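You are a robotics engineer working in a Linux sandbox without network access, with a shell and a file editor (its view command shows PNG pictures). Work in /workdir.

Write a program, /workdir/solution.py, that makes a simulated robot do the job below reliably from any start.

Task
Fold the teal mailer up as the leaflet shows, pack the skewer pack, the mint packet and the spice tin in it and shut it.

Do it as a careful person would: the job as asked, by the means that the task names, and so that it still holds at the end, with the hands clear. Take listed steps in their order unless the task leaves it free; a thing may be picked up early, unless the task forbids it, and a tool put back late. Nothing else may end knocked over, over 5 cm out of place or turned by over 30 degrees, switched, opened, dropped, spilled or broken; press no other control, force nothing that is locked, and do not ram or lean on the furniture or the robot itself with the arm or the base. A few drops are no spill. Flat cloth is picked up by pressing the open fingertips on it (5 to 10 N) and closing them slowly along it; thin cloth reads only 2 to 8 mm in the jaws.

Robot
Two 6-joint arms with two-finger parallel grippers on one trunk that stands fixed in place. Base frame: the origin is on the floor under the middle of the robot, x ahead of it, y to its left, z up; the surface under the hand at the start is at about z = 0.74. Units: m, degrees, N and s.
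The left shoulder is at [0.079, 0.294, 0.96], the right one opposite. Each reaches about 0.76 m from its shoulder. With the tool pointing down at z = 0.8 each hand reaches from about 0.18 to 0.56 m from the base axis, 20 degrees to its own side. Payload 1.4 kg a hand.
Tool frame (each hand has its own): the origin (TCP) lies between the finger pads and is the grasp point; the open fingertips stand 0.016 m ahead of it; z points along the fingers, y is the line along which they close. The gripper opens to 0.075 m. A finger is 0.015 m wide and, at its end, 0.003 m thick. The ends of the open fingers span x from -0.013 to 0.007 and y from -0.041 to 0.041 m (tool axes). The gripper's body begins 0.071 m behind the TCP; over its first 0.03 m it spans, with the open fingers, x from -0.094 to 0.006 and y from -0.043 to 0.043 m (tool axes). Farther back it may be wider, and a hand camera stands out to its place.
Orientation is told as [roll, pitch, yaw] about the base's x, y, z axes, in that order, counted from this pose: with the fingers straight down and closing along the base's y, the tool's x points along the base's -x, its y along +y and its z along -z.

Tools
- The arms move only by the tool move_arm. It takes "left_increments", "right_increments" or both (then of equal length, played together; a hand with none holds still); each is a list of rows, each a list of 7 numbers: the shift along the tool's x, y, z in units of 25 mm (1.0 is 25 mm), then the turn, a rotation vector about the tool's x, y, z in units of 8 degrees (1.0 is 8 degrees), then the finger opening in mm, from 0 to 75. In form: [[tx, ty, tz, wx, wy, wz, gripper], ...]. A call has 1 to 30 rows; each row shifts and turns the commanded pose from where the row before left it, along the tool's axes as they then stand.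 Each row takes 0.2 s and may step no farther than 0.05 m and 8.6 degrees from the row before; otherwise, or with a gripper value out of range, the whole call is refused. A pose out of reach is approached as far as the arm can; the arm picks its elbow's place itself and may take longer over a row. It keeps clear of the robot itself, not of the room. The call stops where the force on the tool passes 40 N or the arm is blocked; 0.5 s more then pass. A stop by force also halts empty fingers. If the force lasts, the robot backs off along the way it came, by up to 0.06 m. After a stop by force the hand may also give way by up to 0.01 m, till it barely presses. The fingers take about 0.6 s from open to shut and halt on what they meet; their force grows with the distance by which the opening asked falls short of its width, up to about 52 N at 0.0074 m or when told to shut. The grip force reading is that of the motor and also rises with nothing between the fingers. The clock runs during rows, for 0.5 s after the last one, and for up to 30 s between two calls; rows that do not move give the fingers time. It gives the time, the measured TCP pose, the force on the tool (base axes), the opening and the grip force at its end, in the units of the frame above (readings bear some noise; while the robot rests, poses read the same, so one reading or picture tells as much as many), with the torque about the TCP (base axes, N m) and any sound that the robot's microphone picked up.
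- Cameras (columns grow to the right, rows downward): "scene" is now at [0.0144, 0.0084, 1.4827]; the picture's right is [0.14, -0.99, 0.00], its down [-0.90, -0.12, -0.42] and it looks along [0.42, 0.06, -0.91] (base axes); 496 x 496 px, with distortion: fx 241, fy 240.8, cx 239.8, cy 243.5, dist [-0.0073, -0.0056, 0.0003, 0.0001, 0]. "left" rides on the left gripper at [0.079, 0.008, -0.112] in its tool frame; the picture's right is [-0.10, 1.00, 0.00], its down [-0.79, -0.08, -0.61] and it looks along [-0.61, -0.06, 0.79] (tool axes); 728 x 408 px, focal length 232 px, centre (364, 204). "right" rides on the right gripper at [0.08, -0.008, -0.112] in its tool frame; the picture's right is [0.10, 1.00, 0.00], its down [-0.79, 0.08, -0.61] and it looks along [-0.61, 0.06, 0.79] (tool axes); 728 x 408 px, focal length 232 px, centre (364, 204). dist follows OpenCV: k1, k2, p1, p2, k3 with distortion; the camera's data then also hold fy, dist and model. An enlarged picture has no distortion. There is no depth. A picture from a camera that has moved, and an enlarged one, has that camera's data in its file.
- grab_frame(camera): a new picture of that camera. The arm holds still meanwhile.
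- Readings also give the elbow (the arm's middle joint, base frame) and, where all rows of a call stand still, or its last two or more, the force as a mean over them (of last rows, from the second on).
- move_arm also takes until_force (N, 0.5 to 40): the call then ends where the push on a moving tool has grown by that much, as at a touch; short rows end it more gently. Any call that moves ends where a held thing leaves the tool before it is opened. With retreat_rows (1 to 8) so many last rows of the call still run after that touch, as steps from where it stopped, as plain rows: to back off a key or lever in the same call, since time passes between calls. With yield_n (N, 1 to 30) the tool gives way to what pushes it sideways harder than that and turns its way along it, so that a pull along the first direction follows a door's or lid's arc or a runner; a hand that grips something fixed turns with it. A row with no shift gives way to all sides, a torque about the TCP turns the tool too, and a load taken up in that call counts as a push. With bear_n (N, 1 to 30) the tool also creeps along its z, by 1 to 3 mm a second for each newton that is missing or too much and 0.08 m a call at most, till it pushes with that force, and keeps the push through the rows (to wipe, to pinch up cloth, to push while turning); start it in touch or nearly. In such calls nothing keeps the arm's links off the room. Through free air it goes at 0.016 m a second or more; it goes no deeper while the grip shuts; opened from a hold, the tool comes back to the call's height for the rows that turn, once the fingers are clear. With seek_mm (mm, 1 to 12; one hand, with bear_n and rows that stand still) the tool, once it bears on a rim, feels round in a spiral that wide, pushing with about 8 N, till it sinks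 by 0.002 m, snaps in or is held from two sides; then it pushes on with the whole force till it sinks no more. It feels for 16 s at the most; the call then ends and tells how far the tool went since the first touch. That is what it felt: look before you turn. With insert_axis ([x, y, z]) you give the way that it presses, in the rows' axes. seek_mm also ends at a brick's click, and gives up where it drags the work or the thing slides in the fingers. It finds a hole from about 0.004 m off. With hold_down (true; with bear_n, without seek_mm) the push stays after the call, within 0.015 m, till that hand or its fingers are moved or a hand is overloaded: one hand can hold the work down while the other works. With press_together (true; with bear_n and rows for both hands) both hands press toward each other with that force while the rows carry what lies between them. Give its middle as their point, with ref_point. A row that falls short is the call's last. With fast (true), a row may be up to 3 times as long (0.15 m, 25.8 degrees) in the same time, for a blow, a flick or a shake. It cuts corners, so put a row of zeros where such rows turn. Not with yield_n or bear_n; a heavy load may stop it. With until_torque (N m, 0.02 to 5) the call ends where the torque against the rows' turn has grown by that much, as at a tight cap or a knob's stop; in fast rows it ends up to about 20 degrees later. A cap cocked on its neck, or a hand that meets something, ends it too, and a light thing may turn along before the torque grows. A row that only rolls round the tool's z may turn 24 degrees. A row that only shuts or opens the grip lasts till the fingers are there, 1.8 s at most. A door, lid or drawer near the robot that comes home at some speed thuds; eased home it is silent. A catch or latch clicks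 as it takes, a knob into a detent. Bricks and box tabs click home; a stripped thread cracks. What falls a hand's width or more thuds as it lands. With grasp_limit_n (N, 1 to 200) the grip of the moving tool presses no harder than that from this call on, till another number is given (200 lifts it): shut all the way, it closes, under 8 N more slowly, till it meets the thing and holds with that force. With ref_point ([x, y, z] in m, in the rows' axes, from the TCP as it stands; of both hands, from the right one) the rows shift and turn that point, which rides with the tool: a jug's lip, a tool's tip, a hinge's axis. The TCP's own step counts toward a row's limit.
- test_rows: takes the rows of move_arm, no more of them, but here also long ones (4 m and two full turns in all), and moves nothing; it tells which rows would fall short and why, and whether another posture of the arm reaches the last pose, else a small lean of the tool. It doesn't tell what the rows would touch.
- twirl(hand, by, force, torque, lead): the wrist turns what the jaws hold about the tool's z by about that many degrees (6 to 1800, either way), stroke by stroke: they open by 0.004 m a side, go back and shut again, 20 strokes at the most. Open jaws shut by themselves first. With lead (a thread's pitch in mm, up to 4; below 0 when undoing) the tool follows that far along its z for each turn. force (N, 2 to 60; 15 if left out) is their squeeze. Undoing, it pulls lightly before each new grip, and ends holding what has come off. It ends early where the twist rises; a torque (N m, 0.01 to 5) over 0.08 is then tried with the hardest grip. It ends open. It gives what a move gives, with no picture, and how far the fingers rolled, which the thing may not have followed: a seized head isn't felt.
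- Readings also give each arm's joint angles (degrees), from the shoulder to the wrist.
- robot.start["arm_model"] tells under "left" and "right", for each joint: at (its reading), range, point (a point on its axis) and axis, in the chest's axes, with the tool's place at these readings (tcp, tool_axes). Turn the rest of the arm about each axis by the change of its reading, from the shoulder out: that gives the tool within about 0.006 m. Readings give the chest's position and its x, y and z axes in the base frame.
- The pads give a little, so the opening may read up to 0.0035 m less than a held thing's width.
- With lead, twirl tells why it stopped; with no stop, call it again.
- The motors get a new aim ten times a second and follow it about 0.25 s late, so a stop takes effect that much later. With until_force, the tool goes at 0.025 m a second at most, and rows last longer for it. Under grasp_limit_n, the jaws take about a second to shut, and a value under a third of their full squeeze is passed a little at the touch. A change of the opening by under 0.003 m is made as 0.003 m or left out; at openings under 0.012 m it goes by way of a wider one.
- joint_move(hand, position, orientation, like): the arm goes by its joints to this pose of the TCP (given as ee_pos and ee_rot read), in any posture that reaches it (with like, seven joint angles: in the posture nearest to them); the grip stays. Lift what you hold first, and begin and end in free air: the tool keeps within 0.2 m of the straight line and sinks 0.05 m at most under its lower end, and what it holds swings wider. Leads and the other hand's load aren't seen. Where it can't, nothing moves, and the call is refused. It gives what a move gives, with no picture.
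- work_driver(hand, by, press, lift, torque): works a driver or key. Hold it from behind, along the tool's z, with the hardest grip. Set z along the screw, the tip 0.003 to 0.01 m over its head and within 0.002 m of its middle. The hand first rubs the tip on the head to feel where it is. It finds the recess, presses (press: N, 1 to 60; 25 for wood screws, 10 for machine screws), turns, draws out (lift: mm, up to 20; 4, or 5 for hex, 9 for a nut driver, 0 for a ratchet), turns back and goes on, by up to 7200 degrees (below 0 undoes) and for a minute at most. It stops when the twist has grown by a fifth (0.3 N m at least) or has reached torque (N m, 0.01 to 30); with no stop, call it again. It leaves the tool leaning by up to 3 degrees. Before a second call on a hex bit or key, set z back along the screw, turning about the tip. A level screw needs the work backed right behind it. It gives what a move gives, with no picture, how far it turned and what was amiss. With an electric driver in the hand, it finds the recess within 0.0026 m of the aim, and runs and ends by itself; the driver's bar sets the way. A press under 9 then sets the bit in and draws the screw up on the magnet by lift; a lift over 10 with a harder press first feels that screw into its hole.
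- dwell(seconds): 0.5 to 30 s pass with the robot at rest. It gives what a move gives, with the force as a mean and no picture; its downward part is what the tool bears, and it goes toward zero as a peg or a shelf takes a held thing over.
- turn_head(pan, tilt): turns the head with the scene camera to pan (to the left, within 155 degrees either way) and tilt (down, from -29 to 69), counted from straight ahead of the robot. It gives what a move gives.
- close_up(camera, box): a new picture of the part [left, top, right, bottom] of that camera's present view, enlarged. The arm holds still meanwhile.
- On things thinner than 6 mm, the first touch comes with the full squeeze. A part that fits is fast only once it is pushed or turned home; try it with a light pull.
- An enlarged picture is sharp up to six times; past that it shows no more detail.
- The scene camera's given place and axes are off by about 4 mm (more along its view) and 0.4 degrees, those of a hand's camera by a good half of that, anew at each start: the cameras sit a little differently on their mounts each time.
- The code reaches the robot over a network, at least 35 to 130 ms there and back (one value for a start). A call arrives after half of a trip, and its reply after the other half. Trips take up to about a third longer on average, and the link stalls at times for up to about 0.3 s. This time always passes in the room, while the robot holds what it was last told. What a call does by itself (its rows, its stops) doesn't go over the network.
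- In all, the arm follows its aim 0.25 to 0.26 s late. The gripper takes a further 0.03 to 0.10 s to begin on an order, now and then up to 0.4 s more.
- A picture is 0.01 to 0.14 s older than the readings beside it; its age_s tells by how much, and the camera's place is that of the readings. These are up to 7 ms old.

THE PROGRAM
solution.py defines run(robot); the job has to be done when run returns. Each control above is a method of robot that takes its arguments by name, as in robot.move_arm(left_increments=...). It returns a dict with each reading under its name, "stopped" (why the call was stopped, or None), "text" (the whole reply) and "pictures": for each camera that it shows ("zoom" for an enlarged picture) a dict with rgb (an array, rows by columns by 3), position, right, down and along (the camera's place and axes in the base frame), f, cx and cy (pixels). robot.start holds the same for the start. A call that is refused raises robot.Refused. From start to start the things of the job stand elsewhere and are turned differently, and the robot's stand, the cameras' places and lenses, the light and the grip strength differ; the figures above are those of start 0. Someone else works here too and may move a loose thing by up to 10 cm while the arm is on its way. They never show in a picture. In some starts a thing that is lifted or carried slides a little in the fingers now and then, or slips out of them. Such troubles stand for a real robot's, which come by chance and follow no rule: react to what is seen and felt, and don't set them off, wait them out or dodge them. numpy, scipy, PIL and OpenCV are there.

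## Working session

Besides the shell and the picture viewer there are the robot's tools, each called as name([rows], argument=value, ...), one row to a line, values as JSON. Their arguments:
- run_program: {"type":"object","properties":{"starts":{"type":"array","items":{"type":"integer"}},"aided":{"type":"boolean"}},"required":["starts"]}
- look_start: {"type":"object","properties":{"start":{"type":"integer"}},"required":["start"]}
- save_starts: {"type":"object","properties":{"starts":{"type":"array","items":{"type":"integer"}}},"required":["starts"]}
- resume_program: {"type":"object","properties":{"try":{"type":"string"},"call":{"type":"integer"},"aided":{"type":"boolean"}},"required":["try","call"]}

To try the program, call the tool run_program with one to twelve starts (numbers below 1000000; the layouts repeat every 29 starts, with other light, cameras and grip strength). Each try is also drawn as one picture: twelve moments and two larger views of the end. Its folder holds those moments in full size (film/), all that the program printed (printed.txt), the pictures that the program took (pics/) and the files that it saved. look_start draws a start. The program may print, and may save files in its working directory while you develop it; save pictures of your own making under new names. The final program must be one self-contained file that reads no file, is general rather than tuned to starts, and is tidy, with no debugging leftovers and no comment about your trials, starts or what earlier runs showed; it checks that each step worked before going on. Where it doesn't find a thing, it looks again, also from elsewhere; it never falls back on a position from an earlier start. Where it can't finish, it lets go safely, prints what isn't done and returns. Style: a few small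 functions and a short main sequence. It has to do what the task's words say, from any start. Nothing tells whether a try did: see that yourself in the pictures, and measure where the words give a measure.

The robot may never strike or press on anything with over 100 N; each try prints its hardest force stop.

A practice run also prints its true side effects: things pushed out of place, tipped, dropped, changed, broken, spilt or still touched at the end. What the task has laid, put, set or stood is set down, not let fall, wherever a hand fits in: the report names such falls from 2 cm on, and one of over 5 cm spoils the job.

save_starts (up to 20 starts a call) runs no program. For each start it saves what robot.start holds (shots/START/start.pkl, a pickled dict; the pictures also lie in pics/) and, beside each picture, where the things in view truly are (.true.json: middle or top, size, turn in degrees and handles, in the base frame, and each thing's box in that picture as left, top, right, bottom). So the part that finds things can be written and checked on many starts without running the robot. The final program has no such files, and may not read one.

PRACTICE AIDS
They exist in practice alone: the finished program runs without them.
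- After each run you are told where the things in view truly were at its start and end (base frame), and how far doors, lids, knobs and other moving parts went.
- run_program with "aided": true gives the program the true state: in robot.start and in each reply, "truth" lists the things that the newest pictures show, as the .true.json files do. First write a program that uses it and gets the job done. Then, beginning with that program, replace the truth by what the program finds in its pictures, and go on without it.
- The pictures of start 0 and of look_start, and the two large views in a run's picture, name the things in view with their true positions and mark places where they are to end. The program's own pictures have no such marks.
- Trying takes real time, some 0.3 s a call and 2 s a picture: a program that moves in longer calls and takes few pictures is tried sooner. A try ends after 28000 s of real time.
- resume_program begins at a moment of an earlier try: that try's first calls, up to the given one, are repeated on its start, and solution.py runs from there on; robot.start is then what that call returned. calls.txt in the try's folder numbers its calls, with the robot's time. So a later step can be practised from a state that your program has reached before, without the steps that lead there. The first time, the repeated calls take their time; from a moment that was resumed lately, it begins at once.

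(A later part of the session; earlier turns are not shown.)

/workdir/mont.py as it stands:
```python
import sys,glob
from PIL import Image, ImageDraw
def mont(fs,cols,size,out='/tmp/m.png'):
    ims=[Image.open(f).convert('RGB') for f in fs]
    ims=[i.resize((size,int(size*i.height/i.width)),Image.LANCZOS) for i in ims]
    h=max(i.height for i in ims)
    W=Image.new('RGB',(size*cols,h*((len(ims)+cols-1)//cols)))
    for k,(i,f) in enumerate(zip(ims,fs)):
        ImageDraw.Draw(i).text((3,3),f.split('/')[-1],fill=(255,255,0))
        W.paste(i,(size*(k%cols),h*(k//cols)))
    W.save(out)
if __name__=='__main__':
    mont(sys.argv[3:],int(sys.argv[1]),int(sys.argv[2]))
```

```bash
cd /workdir; ls; cat b.sh v.sh; wc -l dev/*.py; ls runs
```

```text
__pycache__
b.sh
dev
mont.py
pics
runs
shots
solution.py
start0
v.sh
#!/bin/bash
cd /workdir; cat dev/kin.py dev/arm.py dev/vis.py dev/lab.py "$@" > solution.py; python3 -m py_compile solution.py
#!/bin/bash
# v.sh [cols size] : show log + montage of last run
cd /workdir; d=$(ls -d runs/* | tail -1); echo $d; cat $d/log.txt; python3 mont.py ${1:-3} ${2:-600} $(ls $d/pics/*.png | grep -v '/000_')
   19 dev/an1.py
   15 dev/an2.py
   15 dev/an3.py
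   41 dev/an4.py
   27 dev/an5.py
   14 dev/an6.py
   12 dev/an7.py
    7 dev/an8.py
   85 dev/arm.py
   26 dev/e1.py
   14 dev/e2.py
   22 dev/e3.py
   31 dev/e4.py
   29 dev/e5.py
   19 dev/e6.py
   51 dev/kin.py
   28 dev/lab.py
   25 dev/vis.py
  480 total
003_start0
004_start0
005_start0
005_start5
006_start3
006_start4
006_start6
007_start0
008_start0
009_start0
010_start0
011_start0
012_start0
```

```bash
cd /workdir; cat dev/kin.py dev/arm.py dev/vis.py dev/lab.py
```

```text
import numpy as np, pickle, time
from scipy.spatial.transform import Rotation as Rot
DOWN = np.diag([-1.0, 1.0, -1.0])
JOINTS = [0, 1, 3, 4, 5, 6]
def rv(v): return Rot.from_rotvec(v).as_matrix()
def logR(R): return Rot.from_matrix(R).as_rotvec()
def T_of(p, R):
    T = np.eye(4); T[:3, :3] = R; T[:3, 3] = p; return T
def rpy(a): return Rot.from_euler('xyz', a, degrees=True).as_matrix() @ DOWN
def to_rpy(R): return Rot.from_matrix(R @ DOWN).as_euler('xyz', degrees=True)
def read_pose(r, h): return T_of(r[h+'_ee_pos'], rpy(r[h+'_ee_rot']))
def skew(a): return np.array([[0,-a[2],a[1]],[a[2],0,-a[0]],[-a[1],a[0],0]])
class Chain:
    def __init__(s, start, h):
        m = start['arm_model'][h]; c = np.array(start['chest position'])
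        s.at = np.radians(m['at'])[JOINTS]
        s.range = np.radians(m['range'])[JOINTS]
        s.point = np.array(m['point'])[JOINTS] + c
        s.axis = np.array(m['axis'])[JOINTS]; s.axis /= np.linalg.norm(s.axis, axis=1)[:, None]
        s.K = [skew(a) for a in s.axis]
        s.tool = T_of(np.array(m['tcp']) + c, Rot.from_matrix(np.array(m['tool_axes']).T).as_matrix())
    def fk(s, q, jac=False, pts=False):
        R = np.eye(3); t = np.zeros(3); A = []; P = []
        for i in range(6):
            A.append(R @ s.axis[i]); P.append(R @ s.point[i] + t)
            d = q[i] - s.at[i]; K = s.K[i]
            Ri = np.eye(3) + np.sin(d) * K + (1 - np.cos(d)) * K @ K
            t = t + R @ (s.point[i] - Ri @ s.point[i]); R = R @ Ri
        T = T_of(t, R) @ s.tool
        if pts: return T, np.array(P)
        if not jac: return T
        A = np.array(A)
        return T, np.vstack([np.cross(A, T[:3, 3] - np.array(P)).T, A.T])
    def ik(s, T, q, n=40):
        q = np.array(q, float); W = np.array([1, 1, 1, .2, .2, .2])
        for _ in range(n):
            F, J = s.fk(q, True)
            e = np.r_[T[:3, 3] - F[:3, 3], logR(T[:3, :3] @ F[:3, :3].T)] * W
            if np.abs(e).max() < 1e-5: break
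            J = J * W[:, None]
            dq = np.linalg.solve(J.T @ J + 1e-5 * np.eye(6), J.T @ e)
            q = np.clip(q + dq * min(1, 0.4 / np.abs(dq).max()), s.range[:, 0], s.range[:, 1])
        return q, np.linalg.norm(e)
def lerp(A, B, t):
    return T_of(A[:3, 3] + t * (B[:3, 3] - A[:3, 3]), A[:3, :3] @ rv(t * logR(A[:3, :3].T @ B[:3, :3])))
def dist(A, B): return np.linalg.norm(A[:3, 3] - B[:3, 3]), np.degrees(np.linalg.norm(logR(A[:3, :3].T @ B[:3, :3])))
def row(A, B, w):
    return [*map(float, A[:3, :3].T @ (B[:3, 3] - A[:3, 3]) / 0.025), *map(float, np.degrees(logR(A[:3, :3].T @ B[:3, :3])) / 8), float(w)]
def line(A, B, step=0.03, turn=7.0):
    d, a = dist(A, B); n = max(1, int(np.ceil(max(d / step, a / turn))))
    return [lerp(A, B, (i + 1) / n) for i in range(n)]
BAND = np.radians([[0.32, 1.0, 0.65, 1.2, 0.9, 0.9], [-0.52, -1.2, -1.15, -1.0, -1.1, -1.2]])
STIFF = np.array([80., 80, 80, 10, 10, 10])
TIP = np.array([0.0, 0.0, 0.016])
class Unreachable(Exception): pass
class Arm:
    def __init__(s, start, side):
        s.side = side; s.sign = 1 if side == 'left' else -1
        s.chain = Chain(start, side); s.off = np.zeros(6); s.lean = np.zeros(6); s.band = BAND.copy()
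        s.width = 1000 * start[side + '_width']; s.push = np.zeros(3)
        s.read(start); s.resync()
    def read(s, r):
        s.reply = r; s.q = np.radians(r[s.side + '_joint angles'])[JOINTS]
        s.opening = r[s.side + '_width']; s.force = np.array(r[s.side + '_wrist_force'])
    def resync(s):
        s.cmd = read_pose(s.reply, s.side); s.aim = s.q.copy(); s.sent = s.q.copy(); s.lean[:] = 0; s.push = np.zeros(3)
    def pose(s): return s.chain.fk(s.q + s.off)
    def goal(s): return s.chain.fk(s.aim + s.off)
    def joints(s, T, q=None):
        q, e = s.chain.ik(T, (s.aim if q is None else q) + s.off)
        q = q - s.off
        if e > 1e-3 or (q < s.chain.range[:, 0] + 0.03).any() or (q > s.chain.range[:, 1] - 0.03).any():
            raise Unreachable(f'{s.side} {T[:3,3].round(3)} {to_rpy(T[:3,:3]).round()} q {np.degrees(q).round()} e {e:.4f}')
        return q
    def command(s, q, push):
        s.lean = np.clip(s.lean + (q - s.aim) / np.radians(0.15), -1, 1); s.aim = q; s.push = push
        J = s.chain.fk(q, True)[1]
        s.sent = q + np.where(s.lean > 0, s.band[0], -s.band[1]) * s.lean + J[:3].T @ push / STIFF
        return s.chain.fk(s.sent)
    def learn(s, before):
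        moved = s.q - before
        for j in range(6):
            k = int(s.lean[j] < 0); lag = s.sent[j] - s.q[j]
            if abs(s.lean[j]) == 1 and (moved[j] * s.lean[j] > 0.002 or (s.aim[j] - s.q[j]) * s.lean[j] > 0.002):
                s.band[k, j] = np.clip(lag, BAND[k, j] - 0.025, BAND[k, j] + 0.025)
class Rig:
    def __init__(s, robot):
        s.robot = robot; s.left = Arm(robot.start, 'left'); s.right = Arm(robot.start, 'right'); s.arms = [s.left, s.right]; s.last = robot.start
    def take(s, r):
        s.last = r
        for a in s.arms: a.read(r)
        return r
    def play(s, tracks, **kw):
        """tracks: {arm: [(joints, width, push), ...]}"""
        n = max(map(len, tracks.values())); rows = {a: [] for a in tracks}
        for i in range(n):
            nxt = {}
            for a, t in tracks.items():
                q, a.width, push = t[min(i, len(t) - 1)]
                nxt[a] = a.command(q, push)
            k = max(len(line(a.cmd, T, 0.048, 8.4)) for a, T in nxt.items())
            for a, T in nxt.items():
                Ts = [lerp(a.cmd, T, j / k) for j in range(k + 1)]
                rows[a] += [row(A, B, a.width) for A, B in zip(Ts, Ts[1:])]; a.cmd = T
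        for i in range(0, len(next(iter(rows.values()))), 30):
            r = s.take(s.robot.move_arm(**{a.side + '_increments': x[i:i + 30] for a, x in rows.items()}, **kw))
            short = [k for k in r if 'reach' in k]
            if r['stopped'] or short:
                log('STOP', (r['stopped'] or '')[:70], [r[k] for k in short])
                for a in (s.arms if r["stopped"] else tracks): a.resync()
                return False
        return True
    def track(s, arm, poses, width=None, push=(0, 0, 0), step=0.025, turn=6.0):
        out = []; A = arm.goal(); q = arm.aim; width = arm.width if width is None else width
        for B in poses:
            for T in line(A, B, step, turn):
                q = arm.joints(T, q); out.append((q, width, np.array(push, float)))
            A = B
        return out
    def go(s, arm, *poses, **kw): return s.play({arm: s.track(arm, poses, **kw)})
    def reach(s, arm, *poses, tol=0.0012, **kw):
        before = arm.q; ok = s.go(arm, *poses, **kw)
        for i in range(4):
            if not ok: break
            arm.learn(before); before = arm.q
            d, a = dist(arm.pose(), arm.goal())
            if d < tol and a < 0.8: break
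            e = arm.aim - arm.q
            arm.lean = np.where(np.abs(e) > 0.0015, np.sign(e), arm.lean)
            ok = s.play({arm: [(arm.aim, arm.width, arm.push)]})
        return ok
def tool(p, z, x, tip=TIP):
    """pose with the tool point `tip` at p, fingers along z, camera side toward x"""
    z = np.array(z, float) / np.linalg.norm(z); x = np.array(x, float); x = x - z * (x @ z); x /= np.linalg.norm(x)
    R = np.array([x, np.cross(z, x), z]).T
    return T_of(np.array(p) - R @ tip, R)
import cv2
def half_outline():
    arc = [(-131.5 + 11*np.cos(a), 11*np.sin(a)) for a in np.linspace(0, np.pi/2, 5)]
    return arc + [(-131.5,100),(-129.5,101),(-128,132),(-113,157),(-64,157),(-63,174),(-59,174.5),(-58.5,181),(-56,249),
      (56,249),(58.5,181),(59,174.5),(63,174),(64,157),(113,157),(128,132),(130,100),(135,93),(138,103),(142,112),(149,122),(160,135),(175,146.5),(187,153.5),(224,153.5),(247,93),(252,92),(253,87.5),(300,87.5),(310,83),(316,76),(318,67),(318,0)]
def outline(step=4.0):
    h = half_outline(); P = np.array(h + [(u,-v) for u,v in h[-2:0:-1]])
    pts=[]; nrm=[]
    for a,b in zip(P, np.roll(P,-1,0)):
        L=np.linalg.norm(b-a); n=int(L/step)
        for i in range(n):
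            pts.append(a+(b-a)*(i+.5)/n); nrm.append([-(b-a)[1]/L,(b-a)[0]/L])
    return P/1000, np.array(pts)/1000, np.array(nrm)
def cam_T(p): return T_of(p['position'], Rot.from_matrix(np.array([p['right'],p['down'],p['along']]).T).as_matrix())
def project(p, X, T=None):
    T = cam_T(p) if T is None else T
    d = (np.asarray(X) - T[:3,3]) @ T[:3,:3]
    z = np.maximum(d[...,2], 1e-3); x = d[...,0]/z; y = d[...,1]/z
    if 'dist' in p:
        k1,k2,p1,p2,k3 = p['dist']; r2 = np.minimum(x*x+y*y,3); k = 1+k1*r2+k2*r2**2+k3*r2**3
        x, y = x*k+2*p1*x*y+p2*(r2+2*x*x), y*k+p1*(r2+2*y*y)+2*p2*x*y
    return np.stack([p['cx']+p['f']*x, p['cy']+p.get('fy',p['f'])*y], -1)
def tealness(rgb):
    c = cv2.GaussianBlur(rgb.astype('f4'),(0,0),0.7)
    return (c[...,1]+c[...,2]-2*c[...,0])/(c.sum(-1)+30)
np.set_printoptions(precision=1, suppress=True, linewidth=200)
OFF0 = {'left': [0.82, -3.55, 5.26, -5.98, 0.34, -0.52], 'right': [0.6, -1.65, 2.81, -2.22, 1.68, 2.3]}
SHORT = {'front wall':'F','back wall':'B','lid':'LID','tuck flap':'TK','left front ear':'lfe','right front ear':'rfe','left back ear':'lbe','right back ear':'rbe','left outer wall':'lO','left wall top':'lT','left inner wall':'lI','right outer wall':'rO','right wall top':'rT','right inner wall':'rI','left lid wing':'lw','right lid wing':'rw'}
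def truth(r): return {t['name'].replace('teal mailer ', ''): t for t in r.get('truth', [])}
def true_frame(r):
    t = truth(r)['teal mailer']; return T_of([*t['centre'][:2], 0.74], rv([0, 0, np.radians(t['yaw'] + 90)]))
def say(g, tag, arm=None, M=None):
    T = truth(g.last); m = T.get('teal mailer', {})
    s = ' '.join(f"{SHORT[n]}={T[n]['now']:.0f}" for n in SHORT if n in T and abs(T[n]['now']) > 0.6)
    x = ''
    if arm is not None:
        P = arm.pose(); tip = P[:3, 3] + P[:3, :3] @ TIP; e = (P[:3, 3] - arm.goal()[:3, 3]) * 1000
        if M is not None: tip = M[:3, :3].T @ (tip - M[:3, 3]); e = M[:3, :3].T @ e
        x = f"tip {tip*1000} err {e} F {arm.force} w {arm.opening*1000:.1f}"
    snd = [(k, v) for k, v in g.last.items() if 'sound' in k or 'heard' in k]
    log(f"[{g.last.get('time_s')}] {tag}: {m.get('centre')} {m.get('yaw')} t{m.get('tilt')} {s} | {x} {snd or ''}")
def zoom(g, X, half=45, cam='scene'):
    p = g.robot.start['pictures']['scene'] if not hasattr(g, 'scene') else g.scene
    u, v = project(p, X)
    return g.robot.close_up(camera='scene', box=[int(u-half), int(v-half), int(u+half), int(v+half)])

def log(*a):
    with open('log.txt', 'a') as f: print(*a, file=f)
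def lab(robot):
    g = Rig(robot)
    for a in g.arms: a.off = np.radians(OFF0[a.side])
    return g, g.left, g.right
def frameP(M): return lambda u, v, z: M[:3, :3] @ (np.array([u, v, z]) / 1000) + M[:3, 3]
```

```bash
cd /workdir; cat dev/e4.py dev/e5.py dev/an4.py dev/an5.py
```

```text
def run(robot):
    g, L, R = lab(robot)
    M = true_frame(robot.start); P = frameP(M)
    lo = np.array([0, -0.0315, 0.016])
    zL = [0.3, -0.45, -0.8]
    def Z(tilt): t = np.radians(tilt); return [0.15, np.sin(t), -np.cos(t)]
    zR = Z(15)
    g.go(R, tool(P(0, -265, 60), zR, [-1, 0, 0], lo), width=60)
    g.go(L, tool(P(0, 80, 20), zL, [-1, 0, 0]), tool(P(0, 80, 2), zL, [-1, 0, 0]), width=0, step=0.015)
    g.go(L, L.goal(), push=[0, 0, -10]); say(g, 'hold', L, M)
    M = true_frame(g.last); P = frameP(M)
    g.reach(R, tool(P(0, -256, 5), zR, [-1, 0, 0], lo))
    g.go(R, tool(P(0, -256, -3), zR, [-1, 0, 0], lo), step=0.004); say(g, f'down', R, M)
    g.go(R, tool(P(0, -232, -3), zR, [-1, 0, 0], lo), step=0.004); say(g, f'in', R, M)
    robot.close_up(camera='right', box=[240, 120, 360, 200])
    def arc(a, r, tilt, tip=lo): t = np.radians(a); return tool(P(0, -103 - r*np.cos(t), r*np.sin(t)), Z(tilt), [-1, 0, 0], tip)
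    for a in (10, 20, 30, 40, 50, 60):
        g.go(R, arc(a, 130, 15 + a*0.6), step=0.006); say(g, f'up {a}', R, M)
    robot.grab_frame(camera='right')
    g.go(R, tool(P(0, -280, 110), Z(50), [-1, 0, 0], lo), step=0.015); say(g, 'away', R, M)
    robot.grab_frame(camera='right')
    g.go(R, tool(P(0, -280, 15), Z(55), [-1, 0, 0]), width=0)
    g.go(R, arc(4, 100, 57, TIP), arc(20, 62, 57, TIP), step=0.015); say(g, 'under', R, M)
    robot.grab_frame(camera='right')
    for top in (60, 90, 110, 130):
        g.go(R, *[arc(a, 62, 57 + min(a, 90)*0.15, TIP) for a in range(30, top + 1, 10)], step=0.012); say(g, f'fold {top}', R, M)
        if top > 100: robot.grab_frame(camera='right')
        g.go(R, *[arc(a, 62, 57 + min(a, 90)*0.15, TIP) for a in range(top, 19, -10)], step=0.02); say(g, f'released', R, M)
        g.take(robot.dwell(seconds=4)); say(g, 'later')
    g.take(robot.dwell(seconds=30)); say(g, 'later')
    robot.grab_frame(camera='right')
def run(robot):
    g, L, R = lab(robot)
    M = true_frame(robot.start); P = frameP(M)
    zL = [0.3, -0.4, -0.85]
    def Z(tilt): t = np.radians(tilt); return [np.sin(t), 0.1, -np.cos(t)]
    X = [0, -1, 0]
    lo = np.array([0, 0.0315, 0.016]); zR = Z(15)
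    T = tool(P(-140, -40, 60), zR, X); lo[1] *= -np.sign(T[0, 1])
    g.go(R, tool(P(-140, -40, 60), zR, X, lo), width=60)
    g.go(L, tool(P(45, 70, 20), zL, [-1, 1, 0]), tool(P(45, 70, 2), zL, [-1, 1, 0]), width=0, step=0.015)
    g.go(L, L.goal(), push=[0, 0, -10]); say(g, 'hold', L, M)
    M = true_frame(g.last); P = frameP(M)
    g.reach(R, tool(P(-139, -40, 5), zR, X, lo))
    g.go(R, tool(P(-139, -40, -3), zR, X, lo), step=0.004); say(g, f'down', R, M)
    g.go(R, tool(P(-115, -40, -3), zR, X, lo), step=0.004); say(g, f'in', R, M)
    def arc(a, r, tilt, tip=lo): t = np.radians(a); return tool(P(-61.5 - r*np.cos(t), -40, r*np.sin(t)), Z(tilt), X, tip)
    for a in (20, 35, 50, 65, 80):
        g.go(R, arc(a, 55, 15 + a*0.5), step=0.006); say(g, f'up {a}', R, M)
    robot.grab_frame(camera='right')
    g.go(R, arc(70, 100, 55), arc(30, 110, 55), step=0.015); say(g, 'away', R, M)
    g.go(R, arc(15, 100, 55, TIP), width=0)
    g.go(R, arc(20, 50, 55, TIP), step=0.015); say(g, 'under', R, M)
    robot.grab_frame(camera='right')
    for top in (70, 90, 105, 120, 135, 150):
        g.go(R, *[arc(a, 50, 55, TIP) for a in range(30, top + 1, 5)], step=0.012); say(g, f'fold {top}', R, M)
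        if top in (120, 150): robot.grab_frame(camera='right')
        g.go(R, *[arc(a, 50, 55, TIP) for a in range(top, 19, -15)], step=0.02); say(g, f'released', R, M)
    g.take(robot.dwell(seconds=30)); say(g, 'later')
    robot.grab_frame(camera='right')
import sys; sys.path.insert(0,'dev')
from kin import *
exec(open('dev/vis.py').read())
from scipy.optimize import least_squares
from scipy.ndimage import map_coordinates, distance_transform_edt as edt
np.set_printoptions(precision=1,suppress=True,linewidth=200)
P,pts,nrm=outline()
res=[]
for run in ['005_start0','005_start5']:
    log=pickle.load(open(f'runs/{run}/log.pkl','rb')); st=log[0][1]
    tr={t['name']:t for t in st['truth']}; c=tr['teal mailer']['centre']; ax=tr['teal mailer left outer wall']['pivot']; bx=tr['teal mailer right outer wall']['pivot']
    d=np.subtract(tr['teal mailer left inner wall']['handles'][0],tr['teal mailer right inner wall']['handles'][0]); yaw=np.arctan2(d[1],d[0])-np.pi/2
    B=T_of([c[0],c[1],0.7425],rv([0,0,yaw]))
    X=np.c_[pts,0*pts[:,0]]@B[:3,:3].T+B[:3,3]
    ims=[]
    for i,e in enumerate(log):
        if e[0]!='pic': continue
        h=e[1]; p=e[2]['pictures'][h]; r=log[i-1][2]; E=read_pose(r,h)
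        t=tealness(p['rgb']); rgb=p['rgb'].astype(int)
        teal=t>0.15; wood=(t<-0.12)
        sd=cv2.GaussianBlur((edt(~teal)-edt(teal)).astype('f4'),(0,0),0.8)
        known=cv2.dilate((~teal&~wood).astype('u1'),np.ones((1,1)))
        gray=cv2.dilate(cv2.morphologyEx(known,cv2.MORPH_OPEN,np.ones((7,7))),np.ones((9,9)))
        C0=cam_T(p)
        def pose(x): 
            D=T_of(E[:3,3]+x[:3],rv(x[3:]))@T_of(-E[:3,3],np.eye(3)); return D@C0
        x=np.zeros(6)
        for sc in (15,6,2,1):
            uv=project(p,X,pose(x)); ok=(uv[:,0]>3)&(uv[:,0]<724)&(uv[:,1]>3)&(uv[:,1]<404)
            ok[ok]&=gray[uv[ok,1].astype(int),uv[ok,0].astype(int)]==0
            def f(x):
                uv=project(p,X[ok],pose(x))-0.5; return np.r_[map_coordinates(sd,uv.T[::-1],order=1,mode='nearest'),x[:3]*100,x[3:]*10]
            s=least_squares(f,x,loss='cauchy',f_scale=sc,x_scale=[.001]*3+[.005]*3); x=s.x
        q=np.array(r[h+'_joint angles'])[JOINTS]
        print(run,h,q,'dp',x[:3]*1000,'dr',np.degrees(x[3:]),'tool',np.degrees(E[:3,:3].T@x[3:]),ok.sum(),np.median(np.abs(s.fun)).round(2))
        res.append((run,h,r,x))
        im=p['rgb'][...,::-1].copy()
        for u,v in project(p,X,pose(x))[ok]: cv2.circle(im,(int(u),int(v)),1,(0,0,255),-1)
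        ims.append(im)
    cv2.imwrite('/tmp/m.png',np.vstack([np.hstack(ims[k:k+2]) for k in (0,4,14)]))
pickle.dump(res,open('/tmp/res.pkl','wb'))
import sys; sys.path.insert(0,'dev')
from kin import *
np.set_printoptions(precision=2,suppress=True,linewidth=200)
res=pickle.load(open('/tmp/res.pkl','rb'))
def grav(ch,q):
    T,P=ch.fk(q,pts=True); _,J=ch.fk(q,True); A=J[3:].T
    coms=[(1,(P[1]+P[2])/2,1.2),(2,(P[2]+P[3])/2,1.0),(3,P[4],0.45),(4,P[5],0.4),(5,(P[5]*.6+T[:3,3]*.4),0.6)]
    return np.array([sum(np.cross(c-P[j],[0,0,-9.81*m])@A[j] for k,c,m in coms if k>=j) for j in range(6)])
for run in ['005_start0','005_start5']:
    st=pickle.load(open(f'runs/{run}/log.pkl','rb'))[0][1]
    for h in ('left','right'):
        ch=Chain(st,h); R=[r for r in res if r[0]==run and r[1]==h]
        W=np.array([1,1,1,.15,.15,.15])*1000
        for mode in (0,1,2):
            A=[];b=[]
            for _,_,r,x in R:
                q=np.radians(r[h+'_joint angles'])[JOINTS]; T,J=ch.fk(q,True); g=grav(ch,q)
                cols=[J]
                if mode>=1:
                    Rm=T[:3,:3]; cols.append(np.block([[Rm,0*Rm],[0*Rm,Rm]]))
                if mode>=2: cols.append((J*g)[:,1:5]*0.1)
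                A.append(np.hstack(cols)*W[:,None]); b.append(x*W)
            A=np.vstack(A); b=np.concatenate(b)
            lam=np.r_[[20]*6,[500]*3,[250]*3,[30]*4][:A.shape[1]]
            s=np.linalg.lstsq(np.vstack([A,np.diag(lam)]),np.r_[b,0*lam],rcond=None)[0]
            e=(b-A@s).reshape(-1,6)/W
            print(run,h,mode,np.degrees(s[:6]),s[6:9]*1000,np.degrees(s[9:]),'rms mm',e[:,:3].std(0)*1000,'deg',np.degrees(e[:,3:].std(0)))
```

View /workdir/start0/pics/000_scene.png

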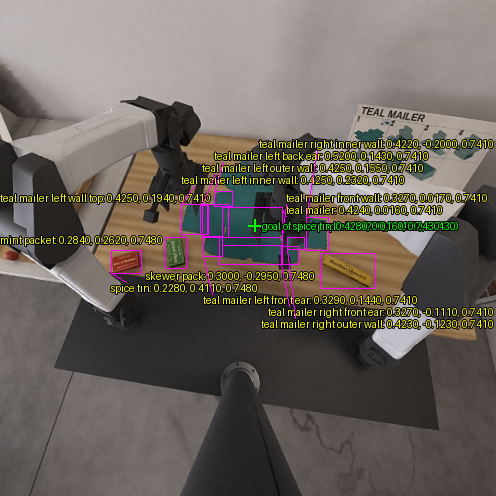

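```bash
cd /workdir; ls pics runs/012_start0 runs/009_start0 runs/009_start0/film; python3 -c "
import pickle,json
s=pickle.load(open('shots/0/start.pkl','rb'))
print(s.keys())
print(json.dumps(json.load(open('shots/0/pics/000_scene.true.json')))[:5000])
"; ls shots/0/pics
```

```text
pics:

runs/009_start0:
calls.txt
film
film.png
log.txt
pics
printed.txt
solution.py

runs/009_start0/film:
00_0s.png
01_0s.png
02_7s.png
03_7s.png
04_7s.png
05_13s.png
06_13s.png
07_19s.png
08_19s.png
09_19s.png
10_21s.png
11_21s.png

runs/012_start0:
calls.txt
film
film.png
log.pkl
log.txt
pics
printed.txt
solution.py
dict_keys(['stopped', 'text', 'time_s', 'left_ee_pos', 'left_ee_rot', 'left_wrist_force', 'left_wrist_torque', 'left_width', 'left_gripper_force', 'left_joint angles', 'left_elbow', 'right_ee_pos', 'right_ee_rot', 'right_wrist_force', 'right_wrist_torque', 'right_width', 'right_gripper_force', 'right_joint angles', 'right_elbow', 'chest position', 'chest axes', 'head pan, tilt', 'pictures', 'arm_model'])
{"time_s": 0.0, "things": [{"name": "teal mailer", "centre": [0.424, 0.016, 0.741], "size": [0.206, 0.123, 0.003], "yaw": -90.0, "tilt": 0, "foot_top_z": [0.74, 0.743], "box": [222, 207, 282, 245]}, {"name": "skewer pack", "centre": [0.3, -0.295, 0.748], "size": [0.158, 0.036, 0.016], "yaw": -112.0, "tilt": 0, "foot_top_z": [0.74, 0.756], "box": [321, 253, 374, 288]}, {"name": "teal mailer inside", "top": [0.428, 0.016, 0.743], "size": [0.162, 0.096], "yaw": -90.0}, {"name": "mint packet", "centre": [0.284, 0.262, 0.748], "size": [0.095, 0.052, 0.016], "yaw": -157.0, "tilt": 0, "foot_top_z": [0.74, 0.756], "box": [165, 237, 186, 268]}, {"name": "spice tin", "centre": [0.228, 0.411, 0.748], "size": [0.085, 0.055, 0.017], "yaw": -64.0, "tilt": 0, "foot_top_z": [0.74, 0.757],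 "box": [111, 250, 141, 273]}, {"name": "teal mailer left front ear", "centre": [0.329, 0.144, 0.741], "handles": [[0.333, 0.166, 0.741]], "moves": "turns", "axis": [1.0, -0.01, 0.0], "pivot": [0.327, 0.117, 0.741], "now": -0.0, "shut_open": [90.0, 0.0], "box": [203, 236, 222, 256]}, {"name": "teal mailer front wall", "centre": [0.327, 0.017, 0.741], "moves": "turns", "axis": [0.01, 1.0, 0.0], "pivot": [0.362, 0.016, 0.741], "now": 0.0, "shut_open": [90.0, 0.0], "box": [219, 237, 282, 264]}, {"name": "teal mailer right front ear", "centre": [0.327, -0.111, 0.741], "handles": [[0.331, -0.133, 0.741]], "moves": "turns", "axis": [-1.0, 0.01, 0.0], "pivot": [0.325, -0.083, 0.741], "now": -0.0, "shut_open": [90.0, 0.0], "box": [281, 246, 298, 264]}, {"name": "teal mailer left wall top", "centre": [0.425, 0.194, 0.741], "moves": "turns", "axis": [1.0, -0.01, 0.0], "pivot": [0.425, 0.19, 0.741], "now": 0.0, "shut_open": [90.0, 0.0], "box": [200, 205, 208, 234]}, {"name": "teal mailer left inner wall", "centre": [0.425, 0.232, 0.741], "handles": [[0.425, 0.259, 0.741]], "moves": "turns", "axis": [1.0, -0.01, 0.0], "pivot": [0.425, 0.197, 0.741], "now": 0.0, "shut_open": [90.0, 0.0], "box": [181, 204, 207, 234]}, {"name": "teal mailer left outer wall", "centre": [0.425, 0.155, 0.741], "moves": "turns", "axis": [1.0, -0.01, 0.0], "pivot": [0.424, 0.119, 0.741], "now": 0.0, "shut_open": [90.0, 0.0], "box": [202, 204, 228, 237]}, {"name": "teal mailer right outer wall", "centre": [0.423, -0.123, 0.741], "moves": "turns", "axis": [-1.0, 0.01, 0.0], "pivot": [0.423, -0.087, 0.741], "now": 0.0, "shut_open": [90.0, 0.0], "box": [287, 237, 304, 249]}, {"name": "teal mailer right wall top", "centre": [0.423, -0.162, 0.741], "moves": "turns", "axis": [-1.0, 0.01, 0.0], "pivot": [0.423, -0.158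, 0.741], "now": 0.0, "shut_open": [90.0, 0.0]}, {"name": "teal mailer left back ear", "centre": [0.52, 0.143, 0.741], "handles": [[0.516, 0.165, 0.741]], "moves": "turns", "axis": [1.0, -0.01, 0.0], "pivot": [0.522, 0.115, 0.741], "now": 0.0, "shut_open": [90.0, 0.0], "box": [214, 191, 232, 206]}, {"name": "teal mailer right inner wall", "centre": [0.422, -0.2, 0.741], "handles": [[0.422, -0.227, 0.741]], "moves": "turns", "axis": [-1.0, 0.01, 0.0], "pivot": [0.423, -0.165, 0.741], "now": 0.0, "shut_open": [90.0, 0.0], "box": [306, 217, 328, 250]}, {"name": "teal mailer right back ear", "centre": [0.519, -0.112, 0.741], "handles": [[0.515, -0.134, 0.741]], "moves": "turns", "axis": [-1.0, 0.01, 0.0], "pivot": [0.521, -0.084, 0.741], "now": 0.0, "shut_open": [90.0, 0.0]}]}
000_left.json
000_left.png
000_left.true.json
000_right.json
000_right.png
000_right.true.json
000_scene.json
000_scene.png
000_scene.true.json
```

```bash
cd /workdir; ls runs/003_start0/pics runs/004_start0/pics runs/005_start0/pics | head -60; cat runs/003_start0/calls.txt | cut -c1-200 | head -30
```

```text
runs/003_start0/pics:
000_left.json
000_left.png
000_right.json
000_right.png
000_scene.json
000_scene.png
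003_scene.json
003_scene.png
004_zoom.json
004_zoom.png
005_zoom.json
005_zoom.png
006_zoom.json
006_zoom.png
007_zoom.json
007_zoom.png
009_scene.json
009_scene.png

runs/004_start0/pics:
000_left.json
000_left.png
000_right.json
000_right.png
000_scene.json
000_scene.png
017_zoom.json
017_zoom.png
020_zoom.json
020_zoom.png
024_zoom.json
024_zoom.png
027_zoom.json
027_zoom.png

runs/005_start0/pics:
000_left.json
000_left.png
000_right.json
000_right.png
000_scene.json
000_scene.png
004_left.json
004_left.png
008_left.json
008_left.png
013_left.json
013_left.png
018_left.json
018_left.png
023_left.json
023_left.png
027_left.json
027_left.png
032_left.json
032_left.png
037_left.json
037_left.png
042_left.json
1 1.6 s joint_move
2 3.7 s joint_move
3 3.8 s grab_frame
4 3.9 s close_up
5 4.1 s close_up
6 4.2 s close_up
7 4.3 s close_up
8 5.7 s turn_head
9 5.8 s grab_frame
```

View /workdir/runs/009_start0/film.png

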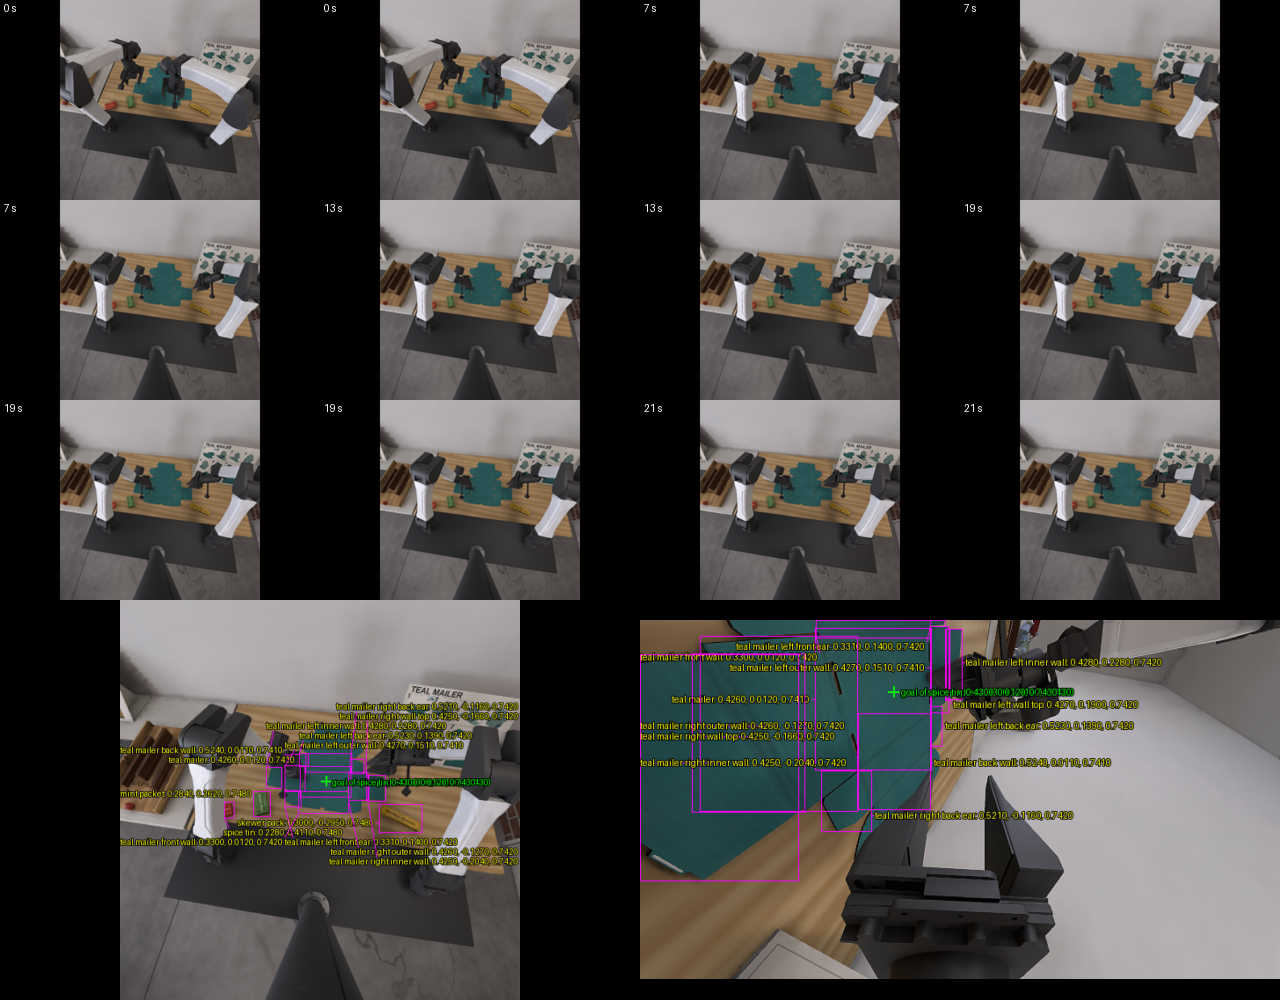

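```bash
cd /workdir; python3 mont.py 2 700 runs/003_start0/pics/00[4-7]_zoom.png
```

```text
(no output)
```

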